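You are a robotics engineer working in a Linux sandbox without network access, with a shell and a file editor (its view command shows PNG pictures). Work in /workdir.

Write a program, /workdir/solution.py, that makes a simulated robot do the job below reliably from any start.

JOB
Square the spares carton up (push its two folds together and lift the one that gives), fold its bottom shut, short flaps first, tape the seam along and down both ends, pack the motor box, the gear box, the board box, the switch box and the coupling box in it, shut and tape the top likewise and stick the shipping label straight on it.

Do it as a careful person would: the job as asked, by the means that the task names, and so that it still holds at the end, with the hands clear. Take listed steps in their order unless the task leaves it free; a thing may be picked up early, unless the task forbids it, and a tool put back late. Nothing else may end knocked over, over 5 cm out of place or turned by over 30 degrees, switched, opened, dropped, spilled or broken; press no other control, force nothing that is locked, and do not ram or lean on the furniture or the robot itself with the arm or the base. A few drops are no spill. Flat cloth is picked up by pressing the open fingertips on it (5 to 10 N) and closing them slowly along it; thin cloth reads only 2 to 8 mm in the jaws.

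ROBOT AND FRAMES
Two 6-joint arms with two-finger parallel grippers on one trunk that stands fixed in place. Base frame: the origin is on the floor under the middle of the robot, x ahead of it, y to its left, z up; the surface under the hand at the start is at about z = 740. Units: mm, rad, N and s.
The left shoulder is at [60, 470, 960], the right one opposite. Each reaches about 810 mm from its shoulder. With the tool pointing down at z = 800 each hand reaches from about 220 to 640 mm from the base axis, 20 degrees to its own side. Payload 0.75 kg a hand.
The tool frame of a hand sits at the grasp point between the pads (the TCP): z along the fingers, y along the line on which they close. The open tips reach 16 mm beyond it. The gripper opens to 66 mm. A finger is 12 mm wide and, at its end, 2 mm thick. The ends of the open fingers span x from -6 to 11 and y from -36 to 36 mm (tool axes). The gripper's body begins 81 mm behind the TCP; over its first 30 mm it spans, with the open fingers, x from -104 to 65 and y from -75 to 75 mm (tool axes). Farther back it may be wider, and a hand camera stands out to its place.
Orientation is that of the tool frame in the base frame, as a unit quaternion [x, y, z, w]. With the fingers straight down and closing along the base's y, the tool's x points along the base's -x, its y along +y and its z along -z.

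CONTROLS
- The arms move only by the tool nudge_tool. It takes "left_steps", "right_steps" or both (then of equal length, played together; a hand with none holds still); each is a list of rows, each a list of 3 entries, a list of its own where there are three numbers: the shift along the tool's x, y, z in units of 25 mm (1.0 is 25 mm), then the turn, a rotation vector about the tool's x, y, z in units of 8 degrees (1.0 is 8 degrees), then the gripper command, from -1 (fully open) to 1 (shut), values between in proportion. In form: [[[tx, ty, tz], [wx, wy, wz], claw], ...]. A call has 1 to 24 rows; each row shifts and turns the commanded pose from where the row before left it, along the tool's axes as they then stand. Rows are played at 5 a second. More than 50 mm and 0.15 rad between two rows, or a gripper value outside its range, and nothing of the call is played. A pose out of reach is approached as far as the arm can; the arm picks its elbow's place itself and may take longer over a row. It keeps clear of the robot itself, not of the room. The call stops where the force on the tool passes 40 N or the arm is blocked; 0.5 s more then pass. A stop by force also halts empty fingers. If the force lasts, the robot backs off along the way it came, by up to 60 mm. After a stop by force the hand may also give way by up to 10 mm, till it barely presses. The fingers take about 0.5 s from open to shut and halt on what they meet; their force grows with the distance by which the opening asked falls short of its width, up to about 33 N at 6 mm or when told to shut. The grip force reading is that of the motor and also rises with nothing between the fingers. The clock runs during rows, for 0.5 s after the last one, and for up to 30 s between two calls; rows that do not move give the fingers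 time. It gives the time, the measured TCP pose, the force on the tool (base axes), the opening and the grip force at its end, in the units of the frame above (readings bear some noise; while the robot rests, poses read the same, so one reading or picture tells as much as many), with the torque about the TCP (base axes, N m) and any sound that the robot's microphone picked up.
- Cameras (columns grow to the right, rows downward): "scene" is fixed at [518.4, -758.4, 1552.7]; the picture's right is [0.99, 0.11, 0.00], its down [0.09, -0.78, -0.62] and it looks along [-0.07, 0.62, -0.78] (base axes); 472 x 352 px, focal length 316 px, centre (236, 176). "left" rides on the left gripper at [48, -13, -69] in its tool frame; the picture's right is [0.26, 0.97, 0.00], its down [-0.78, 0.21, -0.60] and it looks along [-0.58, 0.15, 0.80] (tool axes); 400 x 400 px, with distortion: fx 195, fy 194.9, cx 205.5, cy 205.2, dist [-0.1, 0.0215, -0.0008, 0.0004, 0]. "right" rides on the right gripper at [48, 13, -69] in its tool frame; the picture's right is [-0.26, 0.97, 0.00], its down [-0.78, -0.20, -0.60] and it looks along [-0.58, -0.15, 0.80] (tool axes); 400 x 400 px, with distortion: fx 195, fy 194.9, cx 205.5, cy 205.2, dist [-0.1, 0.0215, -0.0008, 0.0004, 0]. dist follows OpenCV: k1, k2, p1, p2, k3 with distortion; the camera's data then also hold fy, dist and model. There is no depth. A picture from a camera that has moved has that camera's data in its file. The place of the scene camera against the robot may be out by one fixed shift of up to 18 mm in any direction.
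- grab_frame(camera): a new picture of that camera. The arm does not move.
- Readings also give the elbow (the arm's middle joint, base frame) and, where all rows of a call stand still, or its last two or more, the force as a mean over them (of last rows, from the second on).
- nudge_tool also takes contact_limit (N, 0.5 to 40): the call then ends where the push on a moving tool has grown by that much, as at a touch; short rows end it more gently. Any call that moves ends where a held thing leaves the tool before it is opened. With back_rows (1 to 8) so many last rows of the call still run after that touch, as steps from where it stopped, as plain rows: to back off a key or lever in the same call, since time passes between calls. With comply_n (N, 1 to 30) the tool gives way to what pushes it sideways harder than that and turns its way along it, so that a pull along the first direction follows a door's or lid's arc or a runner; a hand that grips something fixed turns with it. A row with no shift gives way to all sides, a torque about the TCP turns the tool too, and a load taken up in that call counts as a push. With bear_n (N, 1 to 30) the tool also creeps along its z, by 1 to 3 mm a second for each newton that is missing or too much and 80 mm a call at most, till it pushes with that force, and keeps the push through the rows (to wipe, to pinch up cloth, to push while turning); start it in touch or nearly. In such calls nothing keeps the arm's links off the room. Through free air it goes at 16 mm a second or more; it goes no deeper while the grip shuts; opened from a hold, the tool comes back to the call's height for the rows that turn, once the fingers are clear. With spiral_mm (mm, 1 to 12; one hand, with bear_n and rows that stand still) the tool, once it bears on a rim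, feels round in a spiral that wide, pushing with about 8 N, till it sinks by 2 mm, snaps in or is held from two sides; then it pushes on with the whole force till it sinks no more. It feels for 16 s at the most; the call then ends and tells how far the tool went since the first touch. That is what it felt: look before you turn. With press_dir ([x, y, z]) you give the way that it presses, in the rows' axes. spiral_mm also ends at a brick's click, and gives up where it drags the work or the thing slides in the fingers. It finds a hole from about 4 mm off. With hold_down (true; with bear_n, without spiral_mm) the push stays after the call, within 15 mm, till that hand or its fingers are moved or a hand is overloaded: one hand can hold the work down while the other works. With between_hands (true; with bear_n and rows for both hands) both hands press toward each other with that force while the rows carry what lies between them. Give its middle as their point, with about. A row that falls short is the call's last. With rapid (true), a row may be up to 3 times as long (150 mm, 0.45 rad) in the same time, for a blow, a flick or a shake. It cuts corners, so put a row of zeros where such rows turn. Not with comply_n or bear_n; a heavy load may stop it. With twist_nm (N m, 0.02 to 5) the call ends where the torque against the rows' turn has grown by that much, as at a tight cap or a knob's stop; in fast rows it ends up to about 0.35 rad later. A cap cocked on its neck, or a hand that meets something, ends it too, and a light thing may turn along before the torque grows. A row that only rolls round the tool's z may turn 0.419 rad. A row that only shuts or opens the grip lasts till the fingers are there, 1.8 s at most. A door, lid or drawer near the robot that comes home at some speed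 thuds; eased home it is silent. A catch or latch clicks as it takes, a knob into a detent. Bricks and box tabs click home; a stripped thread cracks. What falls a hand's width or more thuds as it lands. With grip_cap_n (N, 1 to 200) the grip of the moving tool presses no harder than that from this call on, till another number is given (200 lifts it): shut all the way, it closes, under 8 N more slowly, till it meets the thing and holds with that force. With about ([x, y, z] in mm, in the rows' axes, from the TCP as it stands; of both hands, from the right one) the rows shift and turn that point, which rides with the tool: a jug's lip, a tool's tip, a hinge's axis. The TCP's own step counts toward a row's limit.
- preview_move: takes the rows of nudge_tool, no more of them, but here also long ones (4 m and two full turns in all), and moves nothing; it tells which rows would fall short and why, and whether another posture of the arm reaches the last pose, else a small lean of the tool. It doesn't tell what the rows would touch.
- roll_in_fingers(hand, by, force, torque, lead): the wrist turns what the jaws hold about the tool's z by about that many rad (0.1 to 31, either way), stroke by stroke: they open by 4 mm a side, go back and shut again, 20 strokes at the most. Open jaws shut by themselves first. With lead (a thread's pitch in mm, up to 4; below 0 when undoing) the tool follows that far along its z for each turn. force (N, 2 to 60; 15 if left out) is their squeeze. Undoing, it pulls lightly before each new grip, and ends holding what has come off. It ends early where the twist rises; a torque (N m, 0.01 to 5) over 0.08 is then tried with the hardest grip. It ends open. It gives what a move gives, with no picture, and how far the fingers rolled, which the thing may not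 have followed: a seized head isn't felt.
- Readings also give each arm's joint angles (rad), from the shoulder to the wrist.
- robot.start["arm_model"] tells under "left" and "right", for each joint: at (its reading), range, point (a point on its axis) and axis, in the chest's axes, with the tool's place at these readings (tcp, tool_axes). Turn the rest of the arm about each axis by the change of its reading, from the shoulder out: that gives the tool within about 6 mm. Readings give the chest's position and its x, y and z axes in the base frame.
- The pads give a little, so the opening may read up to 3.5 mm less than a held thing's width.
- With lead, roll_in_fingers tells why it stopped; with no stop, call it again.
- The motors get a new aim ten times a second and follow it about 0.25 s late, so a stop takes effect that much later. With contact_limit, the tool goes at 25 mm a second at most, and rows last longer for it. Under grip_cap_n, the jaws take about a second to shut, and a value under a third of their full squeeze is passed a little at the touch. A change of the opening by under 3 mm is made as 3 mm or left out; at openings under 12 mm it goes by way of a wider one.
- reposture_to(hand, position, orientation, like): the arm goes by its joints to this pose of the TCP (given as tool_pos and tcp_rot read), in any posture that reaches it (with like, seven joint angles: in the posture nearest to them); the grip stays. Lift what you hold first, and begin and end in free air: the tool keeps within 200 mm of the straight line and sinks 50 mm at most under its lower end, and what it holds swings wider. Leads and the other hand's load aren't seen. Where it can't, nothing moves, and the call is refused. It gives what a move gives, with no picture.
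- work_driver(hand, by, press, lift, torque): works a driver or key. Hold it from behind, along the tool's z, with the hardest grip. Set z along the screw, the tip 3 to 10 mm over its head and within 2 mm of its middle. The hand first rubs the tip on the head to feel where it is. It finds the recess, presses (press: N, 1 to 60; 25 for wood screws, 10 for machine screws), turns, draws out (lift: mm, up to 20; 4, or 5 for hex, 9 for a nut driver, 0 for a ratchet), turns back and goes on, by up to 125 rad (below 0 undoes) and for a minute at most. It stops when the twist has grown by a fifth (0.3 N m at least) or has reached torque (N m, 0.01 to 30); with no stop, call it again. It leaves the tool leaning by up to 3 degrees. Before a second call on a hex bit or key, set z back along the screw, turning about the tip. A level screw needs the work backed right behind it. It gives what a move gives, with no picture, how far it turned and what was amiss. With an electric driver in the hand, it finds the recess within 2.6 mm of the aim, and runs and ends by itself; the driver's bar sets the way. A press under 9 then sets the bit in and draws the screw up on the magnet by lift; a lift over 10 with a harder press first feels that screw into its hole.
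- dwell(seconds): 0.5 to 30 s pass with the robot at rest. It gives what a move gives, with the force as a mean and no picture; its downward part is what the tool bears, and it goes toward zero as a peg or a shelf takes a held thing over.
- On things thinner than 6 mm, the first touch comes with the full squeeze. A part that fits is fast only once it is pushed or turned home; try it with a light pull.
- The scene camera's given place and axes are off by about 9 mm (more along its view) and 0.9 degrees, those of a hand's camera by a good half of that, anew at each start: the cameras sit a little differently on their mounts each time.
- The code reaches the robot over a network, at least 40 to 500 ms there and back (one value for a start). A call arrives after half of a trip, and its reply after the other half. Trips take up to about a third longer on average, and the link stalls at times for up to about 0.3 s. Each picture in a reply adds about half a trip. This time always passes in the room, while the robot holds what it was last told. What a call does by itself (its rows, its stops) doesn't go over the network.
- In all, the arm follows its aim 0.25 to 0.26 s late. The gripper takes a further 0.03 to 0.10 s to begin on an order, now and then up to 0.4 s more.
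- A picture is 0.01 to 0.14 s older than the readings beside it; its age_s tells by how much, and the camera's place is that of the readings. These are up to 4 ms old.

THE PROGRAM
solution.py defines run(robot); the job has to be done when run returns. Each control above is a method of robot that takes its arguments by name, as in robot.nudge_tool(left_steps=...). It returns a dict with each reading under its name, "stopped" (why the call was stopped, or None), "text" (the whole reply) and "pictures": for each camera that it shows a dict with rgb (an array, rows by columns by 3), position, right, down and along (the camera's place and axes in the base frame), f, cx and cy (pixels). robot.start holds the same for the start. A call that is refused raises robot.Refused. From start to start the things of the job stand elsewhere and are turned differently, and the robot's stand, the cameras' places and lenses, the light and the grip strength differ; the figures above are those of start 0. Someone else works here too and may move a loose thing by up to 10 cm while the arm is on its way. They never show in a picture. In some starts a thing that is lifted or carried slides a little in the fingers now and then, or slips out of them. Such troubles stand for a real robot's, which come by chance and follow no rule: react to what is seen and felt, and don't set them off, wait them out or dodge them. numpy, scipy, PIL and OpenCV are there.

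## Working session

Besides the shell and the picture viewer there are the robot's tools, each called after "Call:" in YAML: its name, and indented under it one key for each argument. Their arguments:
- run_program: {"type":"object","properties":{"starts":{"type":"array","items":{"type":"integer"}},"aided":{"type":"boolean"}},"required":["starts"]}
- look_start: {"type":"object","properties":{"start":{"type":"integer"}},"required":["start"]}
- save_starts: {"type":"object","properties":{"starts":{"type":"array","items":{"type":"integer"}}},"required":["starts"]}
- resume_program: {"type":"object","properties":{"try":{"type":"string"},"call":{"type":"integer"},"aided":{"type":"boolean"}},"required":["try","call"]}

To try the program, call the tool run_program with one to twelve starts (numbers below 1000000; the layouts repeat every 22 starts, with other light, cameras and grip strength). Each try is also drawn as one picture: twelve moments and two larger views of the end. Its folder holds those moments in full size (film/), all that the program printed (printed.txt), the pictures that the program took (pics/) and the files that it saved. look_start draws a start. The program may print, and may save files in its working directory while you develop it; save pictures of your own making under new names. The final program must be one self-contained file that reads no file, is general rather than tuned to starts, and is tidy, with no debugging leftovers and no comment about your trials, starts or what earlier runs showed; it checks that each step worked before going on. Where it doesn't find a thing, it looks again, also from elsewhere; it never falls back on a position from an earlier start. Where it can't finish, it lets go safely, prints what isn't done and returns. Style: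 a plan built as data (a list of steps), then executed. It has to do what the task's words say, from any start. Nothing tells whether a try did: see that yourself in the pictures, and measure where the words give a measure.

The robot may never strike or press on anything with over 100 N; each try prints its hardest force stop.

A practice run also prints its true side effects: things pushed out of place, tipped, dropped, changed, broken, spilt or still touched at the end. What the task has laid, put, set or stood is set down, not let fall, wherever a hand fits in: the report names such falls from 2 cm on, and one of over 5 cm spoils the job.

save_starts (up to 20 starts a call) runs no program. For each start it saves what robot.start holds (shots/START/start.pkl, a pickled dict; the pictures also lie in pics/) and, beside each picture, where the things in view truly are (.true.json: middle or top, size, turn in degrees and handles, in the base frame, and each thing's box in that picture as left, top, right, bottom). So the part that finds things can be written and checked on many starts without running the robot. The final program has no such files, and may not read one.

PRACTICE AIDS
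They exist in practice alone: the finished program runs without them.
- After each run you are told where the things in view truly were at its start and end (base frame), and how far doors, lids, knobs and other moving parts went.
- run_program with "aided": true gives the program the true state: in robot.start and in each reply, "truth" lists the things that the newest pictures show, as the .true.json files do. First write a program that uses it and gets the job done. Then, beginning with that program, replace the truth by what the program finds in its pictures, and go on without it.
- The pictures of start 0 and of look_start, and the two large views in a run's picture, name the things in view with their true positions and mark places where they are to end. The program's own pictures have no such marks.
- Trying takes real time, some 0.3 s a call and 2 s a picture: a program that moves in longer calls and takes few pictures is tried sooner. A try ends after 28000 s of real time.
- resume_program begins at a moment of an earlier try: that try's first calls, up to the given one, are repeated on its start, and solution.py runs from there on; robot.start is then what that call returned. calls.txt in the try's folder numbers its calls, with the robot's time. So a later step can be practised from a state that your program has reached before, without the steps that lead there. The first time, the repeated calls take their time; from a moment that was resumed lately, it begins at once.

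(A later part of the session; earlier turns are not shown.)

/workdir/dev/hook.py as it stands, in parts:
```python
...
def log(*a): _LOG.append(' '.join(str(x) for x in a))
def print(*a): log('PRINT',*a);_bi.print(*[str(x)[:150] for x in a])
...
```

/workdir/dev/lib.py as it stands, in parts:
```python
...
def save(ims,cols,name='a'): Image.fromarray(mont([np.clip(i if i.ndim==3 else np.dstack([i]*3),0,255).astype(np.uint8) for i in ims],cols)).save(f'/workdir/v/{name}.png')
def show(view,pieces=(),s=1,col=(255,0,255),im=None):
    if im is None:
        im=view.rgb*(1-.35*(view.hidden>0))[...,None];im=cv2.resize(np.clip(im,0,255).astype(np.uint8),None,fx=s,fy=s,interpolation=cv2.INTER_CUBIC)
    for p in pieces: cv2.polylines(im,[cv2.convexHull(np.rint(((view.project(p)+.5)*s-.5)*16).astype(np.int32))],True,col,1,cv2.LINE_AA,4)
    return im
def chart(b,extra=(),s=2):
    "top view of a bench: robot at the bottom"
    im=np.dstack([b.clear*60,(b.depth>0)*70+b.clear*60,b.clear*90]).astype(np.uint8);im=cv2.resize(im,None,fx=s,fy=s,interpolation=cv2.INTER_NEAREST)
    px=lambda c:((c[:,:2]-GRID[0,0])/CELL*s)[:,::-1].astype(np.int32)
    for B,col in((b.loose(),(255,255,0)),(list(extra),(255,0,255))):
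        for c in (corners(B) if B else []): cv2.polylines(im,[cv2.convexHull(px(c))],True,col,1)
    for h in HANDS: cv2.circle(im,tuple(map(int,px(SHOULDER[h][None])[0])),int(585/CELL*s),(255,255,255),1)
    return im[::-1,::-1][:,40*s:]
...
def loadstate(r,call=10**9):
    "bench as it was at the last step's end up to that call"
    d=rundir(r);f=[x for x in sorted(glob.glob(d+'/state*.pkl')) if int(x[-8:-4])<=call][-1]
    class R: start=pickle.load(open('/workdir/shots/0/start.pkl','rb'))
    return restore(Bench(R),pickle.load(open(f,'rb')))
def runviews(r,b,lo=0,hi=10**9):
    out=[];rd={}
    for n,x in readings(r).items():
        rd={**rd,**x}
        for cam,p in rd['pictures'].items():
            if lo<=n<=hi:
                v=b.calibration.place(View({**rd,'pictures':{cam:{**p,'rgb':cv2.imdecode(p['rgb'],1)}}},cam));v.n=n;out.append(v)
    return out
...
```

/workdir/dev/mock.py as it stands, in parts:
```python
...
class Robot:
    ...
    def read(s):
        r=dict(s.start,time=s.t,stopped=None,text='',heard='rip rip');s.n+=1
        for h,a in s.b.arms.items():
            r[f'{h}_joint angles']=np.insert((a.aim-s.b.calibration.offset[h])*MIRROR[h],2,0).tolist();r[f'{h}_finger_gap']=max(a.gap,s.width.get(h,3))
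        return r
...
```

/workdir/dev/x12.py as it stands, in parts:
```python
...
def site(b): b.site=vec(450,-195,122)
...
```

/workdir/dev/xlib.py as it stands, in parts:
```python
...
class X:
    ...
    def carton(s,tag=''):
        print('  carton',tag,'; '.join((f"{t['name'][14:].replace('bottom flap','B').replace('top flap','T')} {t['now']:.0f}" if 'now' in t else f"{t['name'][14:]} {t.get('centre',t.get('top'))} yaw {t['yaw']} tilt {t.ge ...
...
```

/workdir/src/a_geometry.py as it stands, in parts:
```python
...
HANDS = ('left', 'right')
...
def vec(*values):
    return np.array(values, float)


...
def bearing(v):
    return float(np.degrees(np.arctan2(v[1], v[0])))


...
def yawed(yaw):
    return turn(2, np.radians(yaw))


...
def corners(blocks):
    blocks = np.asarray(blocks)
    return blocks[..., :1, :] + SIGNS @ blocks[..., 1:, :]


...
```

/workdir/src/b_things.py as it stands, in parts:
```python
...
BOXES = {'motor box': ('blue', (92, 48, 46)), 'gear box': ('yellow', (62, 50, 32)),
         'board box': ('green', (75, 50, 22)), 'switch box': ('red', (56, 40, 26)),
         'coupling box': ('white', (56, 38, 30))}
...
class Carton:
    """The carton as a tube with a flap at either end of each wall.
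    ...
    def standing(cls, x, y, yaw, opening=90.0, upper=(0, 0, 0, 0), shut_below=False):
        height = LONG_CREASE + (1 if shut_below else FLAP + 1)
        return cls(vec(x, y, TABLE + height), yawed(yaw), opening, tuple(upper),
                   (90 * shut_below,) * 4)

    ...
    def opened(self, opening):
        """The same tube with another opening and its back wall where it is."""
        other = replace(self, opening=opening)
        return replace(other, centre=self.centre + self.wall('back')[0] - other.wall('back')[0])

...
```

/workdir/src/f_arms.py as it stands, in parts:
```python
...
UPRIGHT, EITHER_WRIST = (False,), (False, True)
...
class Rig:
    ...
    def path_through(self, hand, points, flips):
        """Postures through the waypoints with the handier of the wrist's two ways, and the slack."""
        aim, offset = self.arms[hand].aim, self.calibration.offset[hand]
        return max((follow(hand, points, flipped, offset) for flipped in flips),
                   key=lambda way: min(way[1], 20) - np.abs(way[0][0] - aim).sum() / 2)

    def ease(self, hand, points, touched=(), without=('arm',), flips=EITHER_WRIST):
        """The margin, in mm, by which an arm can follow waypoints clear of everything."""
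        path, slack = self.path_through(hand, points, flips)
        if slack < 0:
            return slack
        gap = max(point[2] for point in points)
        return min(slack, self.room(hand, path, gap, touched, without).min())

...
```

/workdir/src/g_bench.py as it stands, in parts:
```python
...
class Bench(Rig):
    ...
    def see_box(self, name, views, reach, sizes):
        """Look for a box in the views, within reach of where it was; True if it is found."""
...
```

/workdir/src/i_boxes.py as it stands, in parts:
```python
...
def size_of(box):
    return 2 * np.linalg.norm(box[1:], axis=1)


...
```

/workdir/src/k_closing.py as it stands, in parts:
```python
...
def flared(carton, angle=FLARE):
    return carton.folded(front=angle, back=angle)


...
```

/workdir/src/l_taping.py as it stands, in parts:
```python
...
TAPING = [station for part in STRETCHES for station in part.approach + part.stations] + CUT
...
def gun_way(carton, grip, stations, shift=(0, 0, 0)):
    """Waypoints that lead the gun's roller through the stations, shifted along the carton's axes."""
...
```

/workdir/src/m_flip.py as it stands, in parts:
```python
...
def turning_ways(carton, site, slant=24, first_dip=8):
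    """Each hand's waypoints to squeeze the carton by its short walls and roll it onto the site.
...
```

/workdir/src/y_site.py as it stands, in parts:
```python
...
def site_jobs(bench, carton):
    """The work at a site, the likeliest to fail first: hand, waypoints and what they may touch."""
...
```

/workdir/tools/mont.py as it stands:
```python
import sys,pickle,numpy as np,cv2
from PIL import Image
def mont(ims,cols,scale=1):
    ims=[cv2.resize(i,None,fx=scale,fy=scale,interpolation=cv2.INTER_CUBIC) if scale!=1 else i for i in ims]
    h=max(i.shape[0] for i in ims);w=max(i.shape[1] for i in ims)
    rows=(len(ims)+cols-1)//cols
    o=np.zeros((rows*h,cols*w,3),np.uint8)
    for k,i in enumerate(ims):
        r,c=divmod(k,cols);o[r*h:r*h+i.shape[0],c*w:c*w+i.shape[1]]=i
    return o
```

```bash
cd /workdir; python - <<'E'
exec(open('/workdir/dev/lib.py').read())
import re
for d in sorted(glob.glob('runs/10[89]*')+glob.glob('runs/110*')):
    L=open(d+'/log.txt').read();r=d[5:]
    for face in('bottom','top'):
        ms=[int(m[1]) for m in re.finditer(r'== (?:spread the long|fold the %s).*?MARK (\d+)'%face,L,re.S)]
        f=[int(m[1]) for m in re.finditer(r'== fold the %s.*?MARK (\d+)'%face,L,re.S)]
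        if len(f)<4: continue
        ms=[max(m for m in ms if m<f[0])]+f;out=[]
        for n in (ms[0],ms[2],ms[3],ms[4]):
            b=loadstate(r,n);c=b.carton.opened(90);e=(c.centre[:2]-b.site[:2])@yawed(b.site[2])[:2,:2];out.append('(%3.0f,%3.0f,%2.0f)'%(*e,c.yaw-b.site[2]))
        sl=b.path_through('right',gun_way(b.carton,vec(-54,-1,-3,51,0),TAPING),UPRIGHT)[1]
        s0=b.path_through('right',gun_way(Carton.standing(*b.site,shut_below=face=='top'),vec(-54,-1,-3,51,0),TAPING),UPRIGHT)[1]
        print(r[:3],r[9:],face[0],b.site.round(),*out,'slack %.0f at site %.0f'%(sl,s0))
E
```

```text
108 22 b [ 438. -199.  128.] ( -1,  2, 0) (  0,  4, 2) ( 12,  0, 3) ( 15,  3, 1) slack 18 at site 24
108 25 b [ 442. -195.  128.] ( -3, -0,-0) ( -2,  0,-1) ( -6, 23, 6) ( -6, 23, 6) slack 79 at site 21
108 27 b [ 440. -198.  128.] ( -5, -4,-0) ( -2, -6,-1) (  5, -4, 4) (  7, 12, 3) slack 43 at site 24
108 27 t [ 459. -202.  124.] (  2,  1,-1) (  2,  2,-1) (  3,  6, 2) (  4,  9, 3) slack 32 at site 13
108 28 b [ 449. -189.  129.] ( -4,  5, 2) ( -8, 10, 3) ( 12,-19,-5) ( 21,-106, 8) slack -11 at site 21
108 29 b [ 446. -193.  129.] ( -1,  0, 0) ( -1, -0,-0) (  8, -3, 2) (  8, -4, 1) slack 23 at site 24
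108 29 t [ 458. -205.  123.] ( -0,  3, 1) ( -0,  3,-0) ( -1,  2,-0) ( -0,  3, 2) slack 26 at site 14
108 31 b [ 447. -183.  130.] (  1, -0,-1) ( -5, -1, 1) (  3, -9,-1) (  3,-10,-1) slack 3 at site 20
108 31 t [ 445. -180.  127.] (  1,  2, 1) (  1,  4, 2) (  1, 11, 6) (  2, 13, 6) slack 57 at site 14
108 33 b [ 432. -202.  127.] ( -7,  1, 3) ( -4, -2, 4) ( -6,  6,11) ( -6,  9, 9) slack 82 at site 20
108 35 b [ 432. -202.  127.] (  1,  1,-0) (  2, -0, 0) (  8,  6, 3) ( 12, 12, 0) slack 19 at site 20
108 35 t [ 462. -197.  125.] (  1,  1, 1) (  1,  2, 1) (  1,  4, 2) (  1,  4, 2) slack 29 at site 14
108 36 b [ 447. -188.  129.] ( -1,  2,-1) (  2,  2,-1) ( 10, -3,-2) (  9,  0,-2) slack 6 at site 22
108 36 t [ 459. -210.  124.] (  1,  4, 0) (  1,  4, 0) (  0,  4, 0) (  2,  4, 1) slack 29 at site 23
108 37 b [ 431. -202.  127.] ( -4, -1, 1) ( -2,  0, 1) (  7, -3, 0) ( 10, -2, 1) slack 16 at site 19
108 37 t [ 442. -217.  121.] ( -1, -1, 1) ( -1, -1, 1) ( -1,  3, 3) ( -1,  2, 2) slack 32 at site 14
108 39 b [ 446. -193.  129.] ( -1,  0,-0) ( -7, -2, 1) ( -1, -2, 2) (  4,  1,-2) slack 8 at site 24
108 39 t [ 457. -205.  123.] ( -0, -1, 1) ( -0, -0, 1) (  1,  3, 2) (  1,  3, 2) slack 31 at site 14
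108 46 b [ 448. -192.  129.] (  2, -1,-0) (  2, -1, 0) (  9, -2, 3) (  9, -1, 2) slack 33 at site 25
108 46 t [ 457. -205.  124.] ( -0,  4, 0) (  0,  6, 1) (  1,  8, 2) (  1,  8, 2) slack 32 at site 16
109 25 b [ 446. -195.  129.] ( -7, -2, 3) ( -4,  1, 3) (  6, -3, 3) (  7,  1,-0) slack 20 at site 25
109 25 t [ 454. -208.  123.] (  2,  4,-0) (  1,  4,-0) (  0,  6, 1) (  1,  7, 1) slack 23 at site 14
109 26 b [ 450. -191.  129.] (  2, -1,-0) (  2,  1, 0) ( 10, -6,-1) ( 10, -9, 1) slack 11 at site 21
109 26 t [ 453. -210.  123.] (  1, -1,-0) (  0, -1, 1) (  1,  1, 1) (  1,  1, 1) slack 24 at site 17
109 28 b [ 449. -189.  129.] ( -7,  3, 2) (-14,  5, 4) ( -5,  3, 4) ( -6,  6, 4) slack 56 at site 21
109 28 t [ 458. -206.  124.] ( -3,  2, 1) ( -5,  4, 1) ( -5,  4, 2) ( -4,  4, 2) slack 36 at site 18
109 31 b [ 443. -185.  129.] (  0,  0,-1) ( -2, -0,-1) (  9,  0, 1) ( 16,  5,-3) slack -9 at site 19
109 32 b [ 443. -197.  128.] (  1,  2,-1) (  5,  2,-2) ( 12, -1,-2) ( 13,  0,-2) slack 3 at site 24
109 32 t [ 420. -231.  121.] ( -0, -1, 0) ( -2,  0, 0) ( -0,  2, 1) ( -0,  2, 1) slack 38 at site 28
109 33 b [ 433. -201.  127.] ( -4,  0, 3) ( -1, -3, 4) (  4, -9, 2) (  4,-12, 2) slack 26 at site 22
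109 33 t [ 459. -205.  124.] (  0,  6, 1) (  5, 13,-2) (  4, 13,-1) (  4, 13,-1) slack 15 at site 17
109 38 b [ 478. -190.  127.] ( -0,  1,-0) ( -2,  3, 0) (  7,  4, 3) (  7,  4, 3) slack 27 at site 11
109 40 b [ 445. -192.  129.] (  0,  0,-0) (  3,  1,-1) ( 10,  0, 1) (  9,  4, 1) slack 24 at site 22
109 40 t [ 459. -205.  123.] (  7,  1, 0) (  3,  3, 0) (  5,  5, 2) (  9,  7, 2) slack 22 at site 13
109 41 b [ 442. -197.  128.] (  1, -2,-1) (  2, -3, 0) (  9, -6, 0) (  9, -4,-1) slack 5 at site 22
109 41 t [ 462. -199.  124.] ( -0, -1, 0) ( -1, -0, 0) (  1,  3, 3) (  1,  1, 1) slack 23 at site 13
109 44 b [ 447. -194.  129.] (  1,  0, 0) ( -4,  1, 1) (  9,  0, 4) ( 16,  4,-1) slack 7 at site 25
110 42 b [ 440. -198.  127.] (  2,  1,-0) (  3,  2,-0) (  3, -2,-2) (  2, -1,-2) slack 4 at site 21
110 42 t [ 460. -204.  124.] (  1,  0, 1) (  6,  5,-0) (  7,  6, 0) (  5,  5,-1) slack 9 at site 15
110 43 b [ 448. -193.  129.] (  1,  0, 0) ( -4, -1, 1) (  5,-10, 1) (  8,-16,-1) slack 0 at site 23
110 43 t [ 441. -221.  123.] ( -1,  0, 0) ( -1,  1, 0) ( -2,  2, 2) ( -2,  2, 1) slack 38 at site 26
110 45 b [ 448. -193.  129.] (  1,  0,-1) (  2, -2,-0) ( 12,  3, 2) ( 12,-20, 1) slack 15 at site 27
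110 47 b [ 449. -191.  129.] (  2, -2, 0) (  3, -3, 1) ( 16, -6, 2) ( 25, -1,-3) slack -19 at site 22
110 48 b [ 443. -194.  129.] (  0,  0,-0) ( -0,  1, 1) (  6, -5,-2) (  6, -7,-1) slack 7 at site 24
110 48 t [ 461. -201.  124.] (  3,  2, 0) (  2,  3, 1) (  2,  4, 2) (  1,  3, 1) slack 24 at site 15
110 49 b [ 447. -194.  129.] ( -1, -1, 0) ( -0, -1, 0) (  6, -5,-1) (  3,-137,44) slack -138 at site 27
110 50 b [ 450. -193.  128.] ( -1,  4,-0) ( -3,  4, 2) (  4,  2, 2) (  7,  3,-1) slack 12 at site 22
110 51 b [ 448. -192.  129.] (  2, -1,-0) (  4, -3, 1) ( 13, -7, 1) ( 17, -3,-1) slack 6 at site 25
110 51 t [ 453. -210.  123.] (  2,  1, 0) ( -1,  2, 1) ( -1,  1, 1) ( -1,  0, 1) slack 22 at site 17
110 52 b [ 442. -194.  128.] ( -1, -2, 0) (  0, -2,-0) (  7, -7, 2) (  5, -1, 4) slack 45 at site 21
110 52 t [ 454. -209.  123.] (  0,  3, 0) ( -1,  3, 1) ( -1,  3, 1) ( -0,  4, 1) slack 21 at site 15
110 53 b [ 448. -185.  129.] ( -0,  1, 0) (  0,  0,-0) (  5, -3,-1) (  5, -1,-0) slack 15 at site 21
110 53 t [ 417. -231.  117.] (  0,  3, 0) ( -2,  3, 0) (  1,  6, 2) ( -0,  1, 3) slack 21 at site 2
110 54 b [ 441. -193.  128.] (  1,  3,-1) ( -2,  3,-0) (  4, -1,-1) ( 11,-44, 9) slack 40 at site 21
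110 55 b [ 442. -196.  128.] ( -3,  1, 1) ( -0,  1, 1) (  9, -1,-0) (  4,-55,16) slack 14 at site 21
```

```bash
cd /workdir; python - <<'E'
exec(open('/workdir/dev/lib.py').read())
b=loadstate('110_start54',377);print(b.carton.centre,b.carton.yaw,b.label)
c=flared(Carton.standing(450,-215,122,shut_below=True))
for hand,way,ign in site_jobs(b,c):
    print(hand,len(way),round(b.ease(hand,way,(),('arm','carton',*ign),UPRIGHT if 'gun' in ign else EITHER_WRIST)),round(b.path_through(hand,way,EITHER_WRIST)[1]))
for sl in(24,32,40,48):
  for d in (8,14,20):
    W=turning_ways(b.carton,(450,-215,122),sl,d);print(sl,d,[(round(b.ease(h,W[h],(),('arm','carton','table'))),round(b.path_through(h,W[h],EITHER_WRIST)[1])) for h in HANDS],end=' ')
  print()
save([chart(b)],1)
E
n=$(grep -n "pack the motor box" runs/110_start50/log.txt | head -1 | cut -d: -f1); grep -n "boxes\|PRINT" runs/110_start50/log.txt | cut -c1-330;  sed -n "$n,$((n+22))p" runs/110_start50/log.txt | cut -c1-150
```

```text
[ 467.7 -160.4  877.5] 137.1066000072204 [ 651.6 -108.8   -6.9]
right 20 14 16
left 28 9 9
right 16 51 51
right 11 89 89
left 8 27 27
right 8 113 113
left 16 39 49
right 16 -5 15
24 8 [(15, 49), (-62, -62)] 24 14 [(34, 49), (-62, -62)] 24 20 [(39, 49), (-62, -62)] 
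32 8 [(15, 49), (-7, -7)] 32 14 [(34, 49), (-7, -7)] 32 20 [(39, 49), (-7, -7)] 
40 8 [(15, 49), (-6, 19)] 40 14 [(34, 49), (-6, 19)] 40 20 [(39, 49), (-6, 19)] 
48 8 [(15, 49), (8, 38)] 48 14 [(34, 49), (8, 38)] 48 20 [(39, 49), (8, 38)] 
10:== clear the boxes off the work place () call 47 t70
18:PRINT trouble in "clear the boxes off the work place": the fingers did not close on the board box
20:PRINT trouble in "clear the boxes off the work place": the board box has been moved
124:PRINT trouble in "clear the boxes off the work place": the board box has been moved
169:   boxes board box [477, -902, 751] y134.0 t0
403:PRINT trouble in "pack the motor box": the motor box has been moved
404:PRINT trouble in "pack the motor box": the motor box has been moved
405:PRINT trouble in "pack the motor box": the motor box has been moved
412:PRINT trouble in "pack the motor box": the fingers did not close on the motor box
416:PRINT trouble in "pack the motor box": the motor box was not where it had been
418:PRINT trouble in "pack the motor box": the motor box was not where it had been
422:   boxes board box [477, -902, 751] y134.0 t0; coupling box [309, -855, 755] y-145.0 t0; gear box [402, -844, 756] y-47.0 t0; motor box [345, -916, 763] y-57.0 t0; switch box [506, -813, 753] y-37.0 t0
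423:PRINT not done: pack the motor box; pack the gear box; pack the board box; pack the switch box; pack the coupling box; fold the top shut; take the tape gun; tape the top; put the tape gun back; check the tape on the top; lay the label on; press the label down
== pack the motor box ('motor box',) call 485 t851
#488 t857 take_box:1619 | r lag(-2,0,-1) r1 g65.5 F(0,0,0) est(0,1,0) rd3
PRINT trouble in "pack the motor box": the motor box has been moved
PRINT trouble in "pack the motor box": the motor box has been moved
PRINT trouble in "pack the motor box": the motor box has been moved
#500 t886 take_box:1619 | r lag(-1,2,-2) r0 g65.5 F(0,0,0) est(-1,2,1) rd14
#502 t888 take_box:1621 | r lag(-1,3,-1) r1 g65.5 F(0,0,0) est(-1,1,0) rd4
#503 t889 settle:1207 take_box:1622 | r lag(-2,2,-3) r1 g65.5 F(0,0,0) est(-1,0,0) rd10
#504 t890 settle:1207 take_box:1622 | r lag(0,0,0) r0 g65.5 F(0,0,0) est(-1,0,-1) rd6
#505 t892 take_box:1623 | r lag(-1,1,-3) r0 g65.5 F(0,0,0) est(-1,1,1) rd3
#506 t893 grip:1195 take_box:1626 | r lag(0,2,-3) r1 g53.6 F(0,0,0) est(-1,0,1) rd4
PRINT trouble in "pack the motor box": the fingers did not close on the motor box
#507 t896 retreat:2246 | r lag(2,2,-2) r1 g53.6 F(0,0,0) est(-2,1,-1) rd6
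   >> heard: thud t 899.5
#511 t905 take_box:1619 | r lag(0,0,-1) r1 g65.9 F(0,0,0) est(-1,1,0) rd13
PRINT trouble in "pack the motor box": the motor box was not where it had been
#519 t916 take_box:1619 | r lag(-4,-2,0) r1 g65.9 F(0,0,0) est(0,2,-1) rd12
PRINT trouble in "pack the motor box": the motor box was not where it had been
   cpu 2 site [ 439.1 -218.1  120.9]
MARK 524
    snap 525:  [515, -174, 792] y-59.0 t90; backB 90; backT -7; backW 92; frontT -6; rightB 90; rightW 88
   boxes board box [477, -902, 751] y134.0 t0; coupling box [309, -855, 755] y-145.0 t0; gear box [402, -844, 756] y-47.0 t0; motor box [345, -916, 76
PRINT not done: pack the motor box; pack the gear box; pack the board box; pack the switch box; pack the coupling box; fold the top shut; take the tap
```

```bash
cd /workdir; python - <<'E'
exec(open('/workdir/dev/lib.py').read())
r='110_start50';b=loadstate(r,484);print({n:(b.things[n][0][0].round(),round(bearing(b.things[n][0][1]))) for n in BOXES})
ims=[]
for v in runviews(r,b,485,502):
    if v.camera!='right': continue
    box=b.things['motor box'][0];ok=b.see_box('motor box',[v],60,[size_of(box)]);print(v.n,ok,b.things['motor box'][0][0],bearing(b.things['motor box'][0][1]))
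    im=show(v,[corners(box)],col=(255,0,0));ims.append(show(v,[corners(b.things['motor box'][0])],im=im))
save(ims[:6],3)
E
```

```text
{'motor box': (array([ 345., -915.,  763.]), -57), 'gear box': (array([ 405., -840.,  756.]), -47), 'board box': (array([ 480., -900.,  751.]), -46), 'switch box': (array([ 510., -810.,  753.]), -37), 'coupling box': (array([ 300., -840.,  755.]), 33)}
487 True [ 346.9 -913.1  763. ] -57.09367676606801
489 True [ 321.6 -872.5  763. ] -56.78221515938049
493 True [ 347.1 -913.2  763. ] -57.18306581786582
496 True [ 321.6 -872.6  763. ] -56.65962197306085
499 True [ 316.8 -866.9  763. ] -57.34214270500103
501 True [ 316.8 -866.7  763. ] -57.323590075352
```

View /workdir/v/a.png

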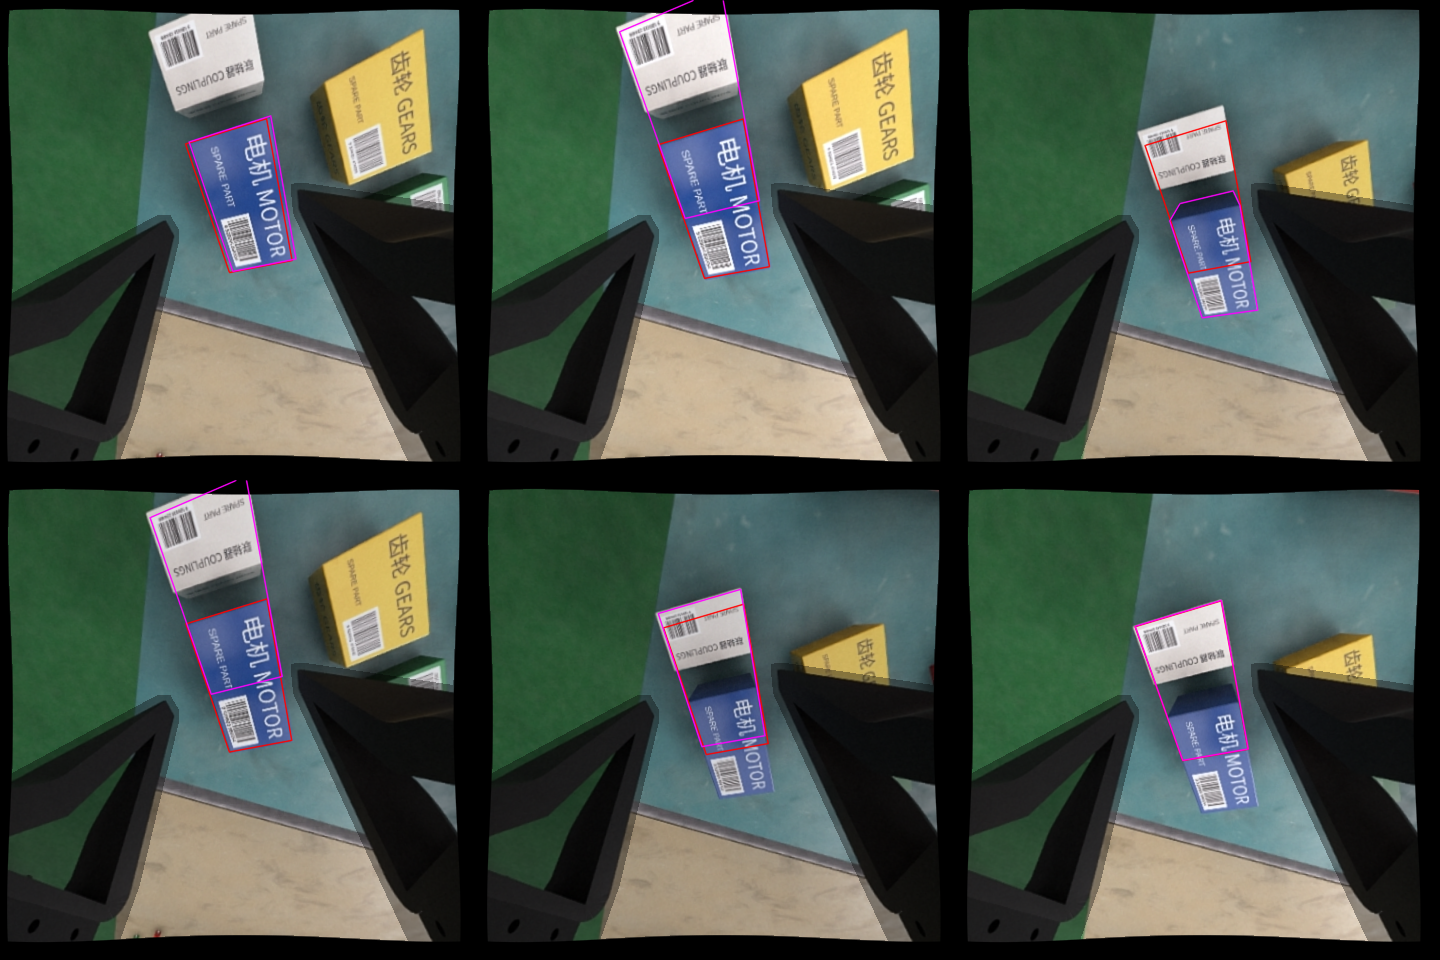

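```bash
cd /workdir; wc -l src/*.py; cat src/k_closing.py
```

```text
   302 src/a_geometry.py
   155 src/b_things.py
   246 src/c_vision.py
   133 src/d_calibration.py
   159 src/e_survey.py
   298 src/f_arms.py
   127 src/g_bench.py
    92 src/h_prepare.py
   291 src/i_boxes.py
   234 src/j_erect.py
   287 src/k_closing.py
   281 src/l_taping.py
    67 src/m_flip.py
    55 src/n_packing.py
   171 src/o_label.py
    62 src/y_site.py
    93 src/z_plan.py
  3053 total


# -------------------------------------------------- steps: folding the flaps

FLARE = -8.0


def see_standing(bench, free_hands=HANDS, doubt=(8, 8, 4), views=(), loose=None):
    """Find the standing carton anew; gives by how much it is off where it was thought to be.

    An open tube may be skewed; loose names a flap whose angle is not known.
    """
    before = bench.carton
    skews = not before.shut_below and max(before.upper[2:]) <= 0 and not loose

    def make(values):
        carton = replace(before, centre=vec(*values[:2], before.centre[2]), axes=yawed(values[2]),
                         opening=values[3] if skews else 90.0)
        return carton.folded(**{loose: values[3]}) if loose else carton

    angle, spread = (25, 20) if loose else (before.opening, 12 if skews else 0.1)
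    bench.see_carton(make, (*before.centre[:2], before.yaw, angle), (*doubt, spread), free_hands, views)
    return np.abs(corners(bench.carton.blocks()) - corners(before.blocks())).max()


def flared(carton, angle=FLARE):
    return carton.folded(front=angle, back=angle)


def front_flap_grip(carton, gap=SHUT):
    return carton.pinch('front', carton.upper[2], -30, -20, gap)


def flaring_ways(carton, site):
    """Each hand's waypoints to pinch a long flap, lift the carton onto the site and bend the flap."""
    placed = Carton.standing(*site, shut_below=carton.shut_below).opened(carton.opening)
    stages = [replace(tube, centre=tube.centre + UP * 9) for tube in (carton, placed)]
    stages += [flared(placed, angle) for angle in (0, -13, -26, FLARE)]
    return {hand: [drawn_back(grip(carton), 70, OPEN), grip(carton, OPEN)] + list(map(grip, stages))
            for hand, grip in zip(HANDS, (back_flap_grip, front_flap_grip))}


def right_flap_way(carton):
    """The right hand pinches its short flap, squares the tube by it and folds the flap half way.

    An open tube is worked well past square first, so that its creases give and it stays square.
    """
    def grip(opening, angle=0, gap=SHUT):
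        return carton.opened(opening).pinch('right', angle, -50, 35, gap, 80)

    square = 90 if carton.shut_below else 91
    openings = [] if carton.shut_below else [*np.linspace(carton.opening, 132, 7)[1:], 118, 104, square]
    first = grip(carton.opening, 0, OPEN)
    return ([drawn_back(first, 60, OPEN), first] + [grip(opening) for opening in openings]
            + [pushing(grip(square, angle), -UP * force)
               for angle, force in ((0, 7), (10, 9), (24, 9), (39, 9), (54, 7))])


def right_stroke_way(carton):
    """The outer fingertip strokes the flap down.

    In the open tube it creases the flap so far that it stays down, and comes out again.
    Over the contents it goes on to hold the flap.
    """
    stations = [(58, -61, 35, 53, 12, 69), (70, -62, 35, 46, 22, 70), (84, -60, 35, 34, 32, 68)]
    if carton.shut_below:
        stations += [(94, -48, 30, 14, 34, 66), (96, -25, 20, -12, 28, 62), (95, -5, 12, -35, 12, 50)]
    else:
        stations += [(angle, -58, 36, tilt, 34, radius) for angle, tilt, radius in (
            (100, 20, 64), (120, 12, 56), (138, 11, 50), (110, 11, 52), (80, 11, 58))]
    return [carton.stroke('right', *station) for station in stations]


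def right_flap_hold(carton):
    """The right hand's waypoints to keep its flap down from outside, clear of the back flap."""
    point = carton.stroke('right', 95, 36, 0, -46, SHUT, 34)
    return [shifted(point[:3], UP * 45), point, pushing(point, -UP * 7)]


def bracing_way(carton):
    """The right hand astride the front flap's end, one fingertip on its flap, one on the wall."""
    axes = carton.pinch('front', -20, 0, -57)[1]
    inner = -np.sign(axes[:, 1] @ carton.axes[:, 1])
    wide, narrow = (carton.press('right', 98, 51, 32, axes, gap, inner * gap / 2) for gap in (60, 37))
    return [shifted(wide[:3], carton.axes @ vec(-40, 10, 75)), shifted(wide[:3], UP * 25),
            pushing(wide, -UP * 6), pushing(narrow, -UP * 6)]


def straddle(carton, short, roll=0.0, gap=OPEN):
    """The left hand astride the back flap's end, its inner fingertip on the left flap."""
    axes = carton.pinch('back', roll, 0, 50 - roll / 10)[1]
    inner = np.sign(axes[:, 1] @ carton.axes[:, 1])
    radius = np.interp(short, (15, 75, 104), (73, 55, 36))
    along = np.interp(short, (12, 36, 90), (-48, -31, -33))
    return carton.press('left', short, along, radius, axes, gap, inner * gap / 2)


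def left_flap_way(carton):
    way = [straddle(carton, short) for short in (-18, 0, 12, 24, 36, 50, 64)]
    return [shifted(way[0], carton.axes @ vec(15, 0, 60))] + way


def back_flap_way(carton):
    """The outer finger folds the back flap, while the inner one keeps the left flap under it.

    At the end it slides to and fro along the flap, so that friction cannot keep it off its place.
    """
    def harder(point, forward, down):
        return pushing(point, point[3] + carton.axes @ vec(0, forward, -down))

    way = [straddle(carton, 76), straddle(carton, 88)]
    way += [harder(straddle(carton, 100, roll, gap), forward, down)
            for roll, gap, forward, down in ((0, 66, 1, 2), (25, 62, 3, 3), (45, 52, 6, 5),
                                             (49, 39, 8, 6), (49, 29, 8, 5))]
    return way + [harder(carton.stroke('back', angle, along, 45, tilt, gap, radius), forward, down)
                  for angle, along, tilt, gap, radius, forward, down in (
                      (69, 86, 36, 30, 42, 6, 3), (71, 86, 20, 50, 42, 5, 2),
                      (80, 84, 4, 62, 44, 3.5, 1.5), (90, 80, -6, 54, 48, 2.5, 1),
                      (90, 52, -10, 12, 48, 0, 1), (90, 88, -10, 12, 48, 0, 1),
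                      (90, 66, -10, 12, 50, 0, 1))]


def back_flap_hold(carton):
    return pushing(carton.stroke('back', 90, 70, 45, -12, SHUT, 51), -UP * 13)


def front_flap_way(carton):
    """The right hand's fingertip folds the front flap; at the end it feels that the flap is there."""
    axes = carton.pinch('front', -30, 0, -25)[1]
    way = [carton.press('front', angle, 18, np.interp(angle, (15, 60, 90), (71, 60, 56)), axes)
           for angle in (-30, -12, 0, 15, 30, 45, 60, 75, 90)]
    return [shifted(way[0], UP * 70)] + way + [pushing(way[-1], -UP * 11)]


def seam_hold(carton, tilt=0, force=15):
    """The left hand's waypoint with a fingertip on either long flap."""
    return pushing(carton.stroke('back', 90, 70, 50, tilt, 60, 56), -UP * force)


def left_closing_way(carton):
    """All that the left hand does, without leaving the carton, till the seam is taped."""
    hold, square = back_flap_grip(carton, OPEN), carton.opened(90)
    return ([drawn_back(hold, 70, OPEN), hold] + left_flap_way(square) + back_flap_way(square)
            + [seam_hold(square, -12), seam_hold(square)] + edge_hold(square))


def right_closing_way(carton):
    square = carton.opened(90)
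    return right_flap_way(carton) + right_stroke_way(square) + right_flap_hold(square)


def flare_long_flaps(bench):
    """Bend the long flaps outward, so that the short ones pass freely between them."""
    see_standing(bench)
    ways = flaring_ways(bench.carton, bench.site)
    bench.make_way('left', ways['left'])
    for hand, way in ways.items():
        bench.enter(hand, way)
    if see_standing(bench, ()) > 20:
        raise Failed('the carton has been moved')
    ways = flaring_ways(bench.carton, bench.site)
    for hand, way in ways.items():
        pinch_flap(bench, hand, way[1])
    bench.together({hand: way[2:] for hand, way in ways.items()}, 7, 0.06)
    bench.put_carton(flared(Carton.standing(*bench.site, shut_below=bench.carton.shut_below))
                     .opened(bench.carton.opening))
    for hand in HANDS[::-1]:
        let_go(bench, hand, OPEN, 80)
    see_standing(bench)
    square = bench.carton.opened(90)
    if norm((vec(*square.centre[:2], square.yaw) - bench.site) * (1, 1, 3)) > 26:
        raise Failed('the carton does not stand on its site')


def fold_right_flap(bench):
    """The left hand holds the carton by its back flap while the right one folds the right flap."""
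    see_standing(bench)
    bench.make_way('left', left_closing_way(bench.carton))
    bench.enter('left', left_closing_way(bench.carton))
    bench.enter('right', right_closing_way(bench.carton))
    if see_standing(bench, ()) > 20:
        raise Failed('the carton has been moved')
    hold, way = back_flap_grip(bench.carton, OPEN), right_flap_way(bench.carton)
    pinch_flap(bench, 'left', hold)
    bench.move('left', [pushing(back_flap_grip(bench.carton), -UP * 6)], 8)
    pinch_flap(bench, 'right', way[1])
    bench.move('right', way[2:-4], 12, 0.07)
    bench.move('right', way[-4:], 7, 0.07)
    bench.put_carton(bench.carton.opened(90).folded(right=90))
    bench.move('right', right_stroke_way(bench.carton), 7, 0.07)
    if bench.carton.shut_below:
        bench.move('right', right_flap_hold(bench.carton)[1:], 10)
    else:
        bench.shift('right', UP * 90, 20)
        grip = front_flap_grip(bench.carton, OPEN)
        bench.enter('right', [drawn_back(grip, 60, OPEN), grip])
        pinch_flap(bench, 'right', grip)
        bench.move('right', [pushing(front_flap_grip(bench.carton), -UP * 8)], 8)


def let_go(bench, hand, gap, distance):
    here = bench.arms[hand].pose
    bench.move(hand, [drawn_back(here, 0, gap)] * 2 + [drawn_back(here, distance, gap)], 20)


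def retreat(bench, hand):
    """Let go of the card and draw the hand back from where it really is."""
    here, gap = bench.pose(hand), max(bench.arms[hand].gap, 30) * (bench.gap(hand) > 1)
    bench.move(hand, [drawn_back(here, 0, gap)] * 2 + [shifted(drawn_back(here, 70, gap), UP * 30)], 15)


def keep_down(bench, hold, *sides):
    """Feel that the left hand bears on these flaps; if they got away, press them down anew."""
    for _ in range(3):
        if abs(bench.lag('left')[2]) < 8:
            return
        retreat(bench, 'left')
        bench.put_carton(bench.carton.folded(**dict.fromkeys(sides, 55)))
        see_standing(bench, (), (15, 15, 8))
        bench.put_carton(bench.carton.folded(**dict.fromkeys(sides, 90)))
        bench.move('left', [shifted(hold(bench.carton)[:3], UP * 80)], 20)
        bench.move('left', [hold(bench.carton)], 6)
    raise Failed('the flaps do not stay shut')


def fold_left_flap(bench):
    let_go(bench, 'left', 44, 75)
    see_standing(bench, ())
    way = left_flap_way(bench.carton)
    bench.move('left', way[:2], 25)
    bench.move('left', way[2:], 7)
    bench.put_carton(bench.carton.opened(90).folded(left=90))


def fold_back_flap(bench):
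    carton = bench.carton
    if not carton.shut_below:
        let_go(bench, 'right', OPEN, 60)
        way = bracing_way(carton)
        bench.enter('right', way)
        bench.move('right', way[1:], 12)
    bench.move('left', back_flap_way(carton) + [back_flap_hold(carton)], 7, 0.06)
    bench.put_carton(carton.folded(back=90))
    if carton.shut_below:
        bench.shift('right', carton.axes @ vec(-25, 0, 30), 10)
        bench.shift('right', carton.axes @ vec(-15, 0, 80), 25)
    else:
        bench.move('right', bracing_way(carton)[-2::-1], 15)
    keep_down(bench, back_flap_hold, 'back')
    see_standing(bench, ())


def push_front_flap(bench, pull):
    """The left hand pulls against the right one's push, lest the carton sway and slide away."""
    way, hold = front_flap_way(bench.carton), back_flap_hold(bench.carton)
    pulls = [pushing(hold, hold[3] + bench.carton.axes[:, 1] * pull * share)
             for share in (0.4, 0.8, 1, 1, 0.9, 0.6, 0.3, 0, 0)]
    bench.enter('right', way)
    bench.move('right', way[1:2], 20)
    try:
        bench.together({'left': pulls, 'right': way[2:]}, 8)
    except Failed as trouble:
        print(f'trouble with the front flap: {trouble}')
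        return False
    return abs(bench.lag('right')[2]) < 11 and abs(bench.lag('left')[2]) < 8


def fold_front_flap(bench):
    for pull in (4.5, 3.0, 6.5, 4.5):
        if push_front_flap(bench, pull):
            break
        bench.move('left', [back_flap_hold(bench.carton)], 6)
        retreat(bench, 'right')
        bench.shift('right', UP * 60, 20)
        bench.put_carton(bench.carton.folded(front=25))
        keep_down(bench, back_flap_hold, 'back')
        see_standing(bench, ('right',), (15, 15, 8), loose='front')
        bench.move('left', [back_flap_hold(bench.carton)], 6)
    else:
        raise Failed('the front flap does not fold')
    bench.put_carton(bench.carton.folded(front=90))
    bench.move('right', front_flap_way(bench.carton)[-2:-1], 8)
    bench.move('left', [seam_hold(bench.carton, -12, 10), seam_hold(bench.carton)], 7, 0.06)
    bench.shift('right', UP * 20, 8)
    bench.shift('right', UP * 70)
    keep_down(bench, seam_hold, 'back', 'front')
    see_standing(bench, ())
```

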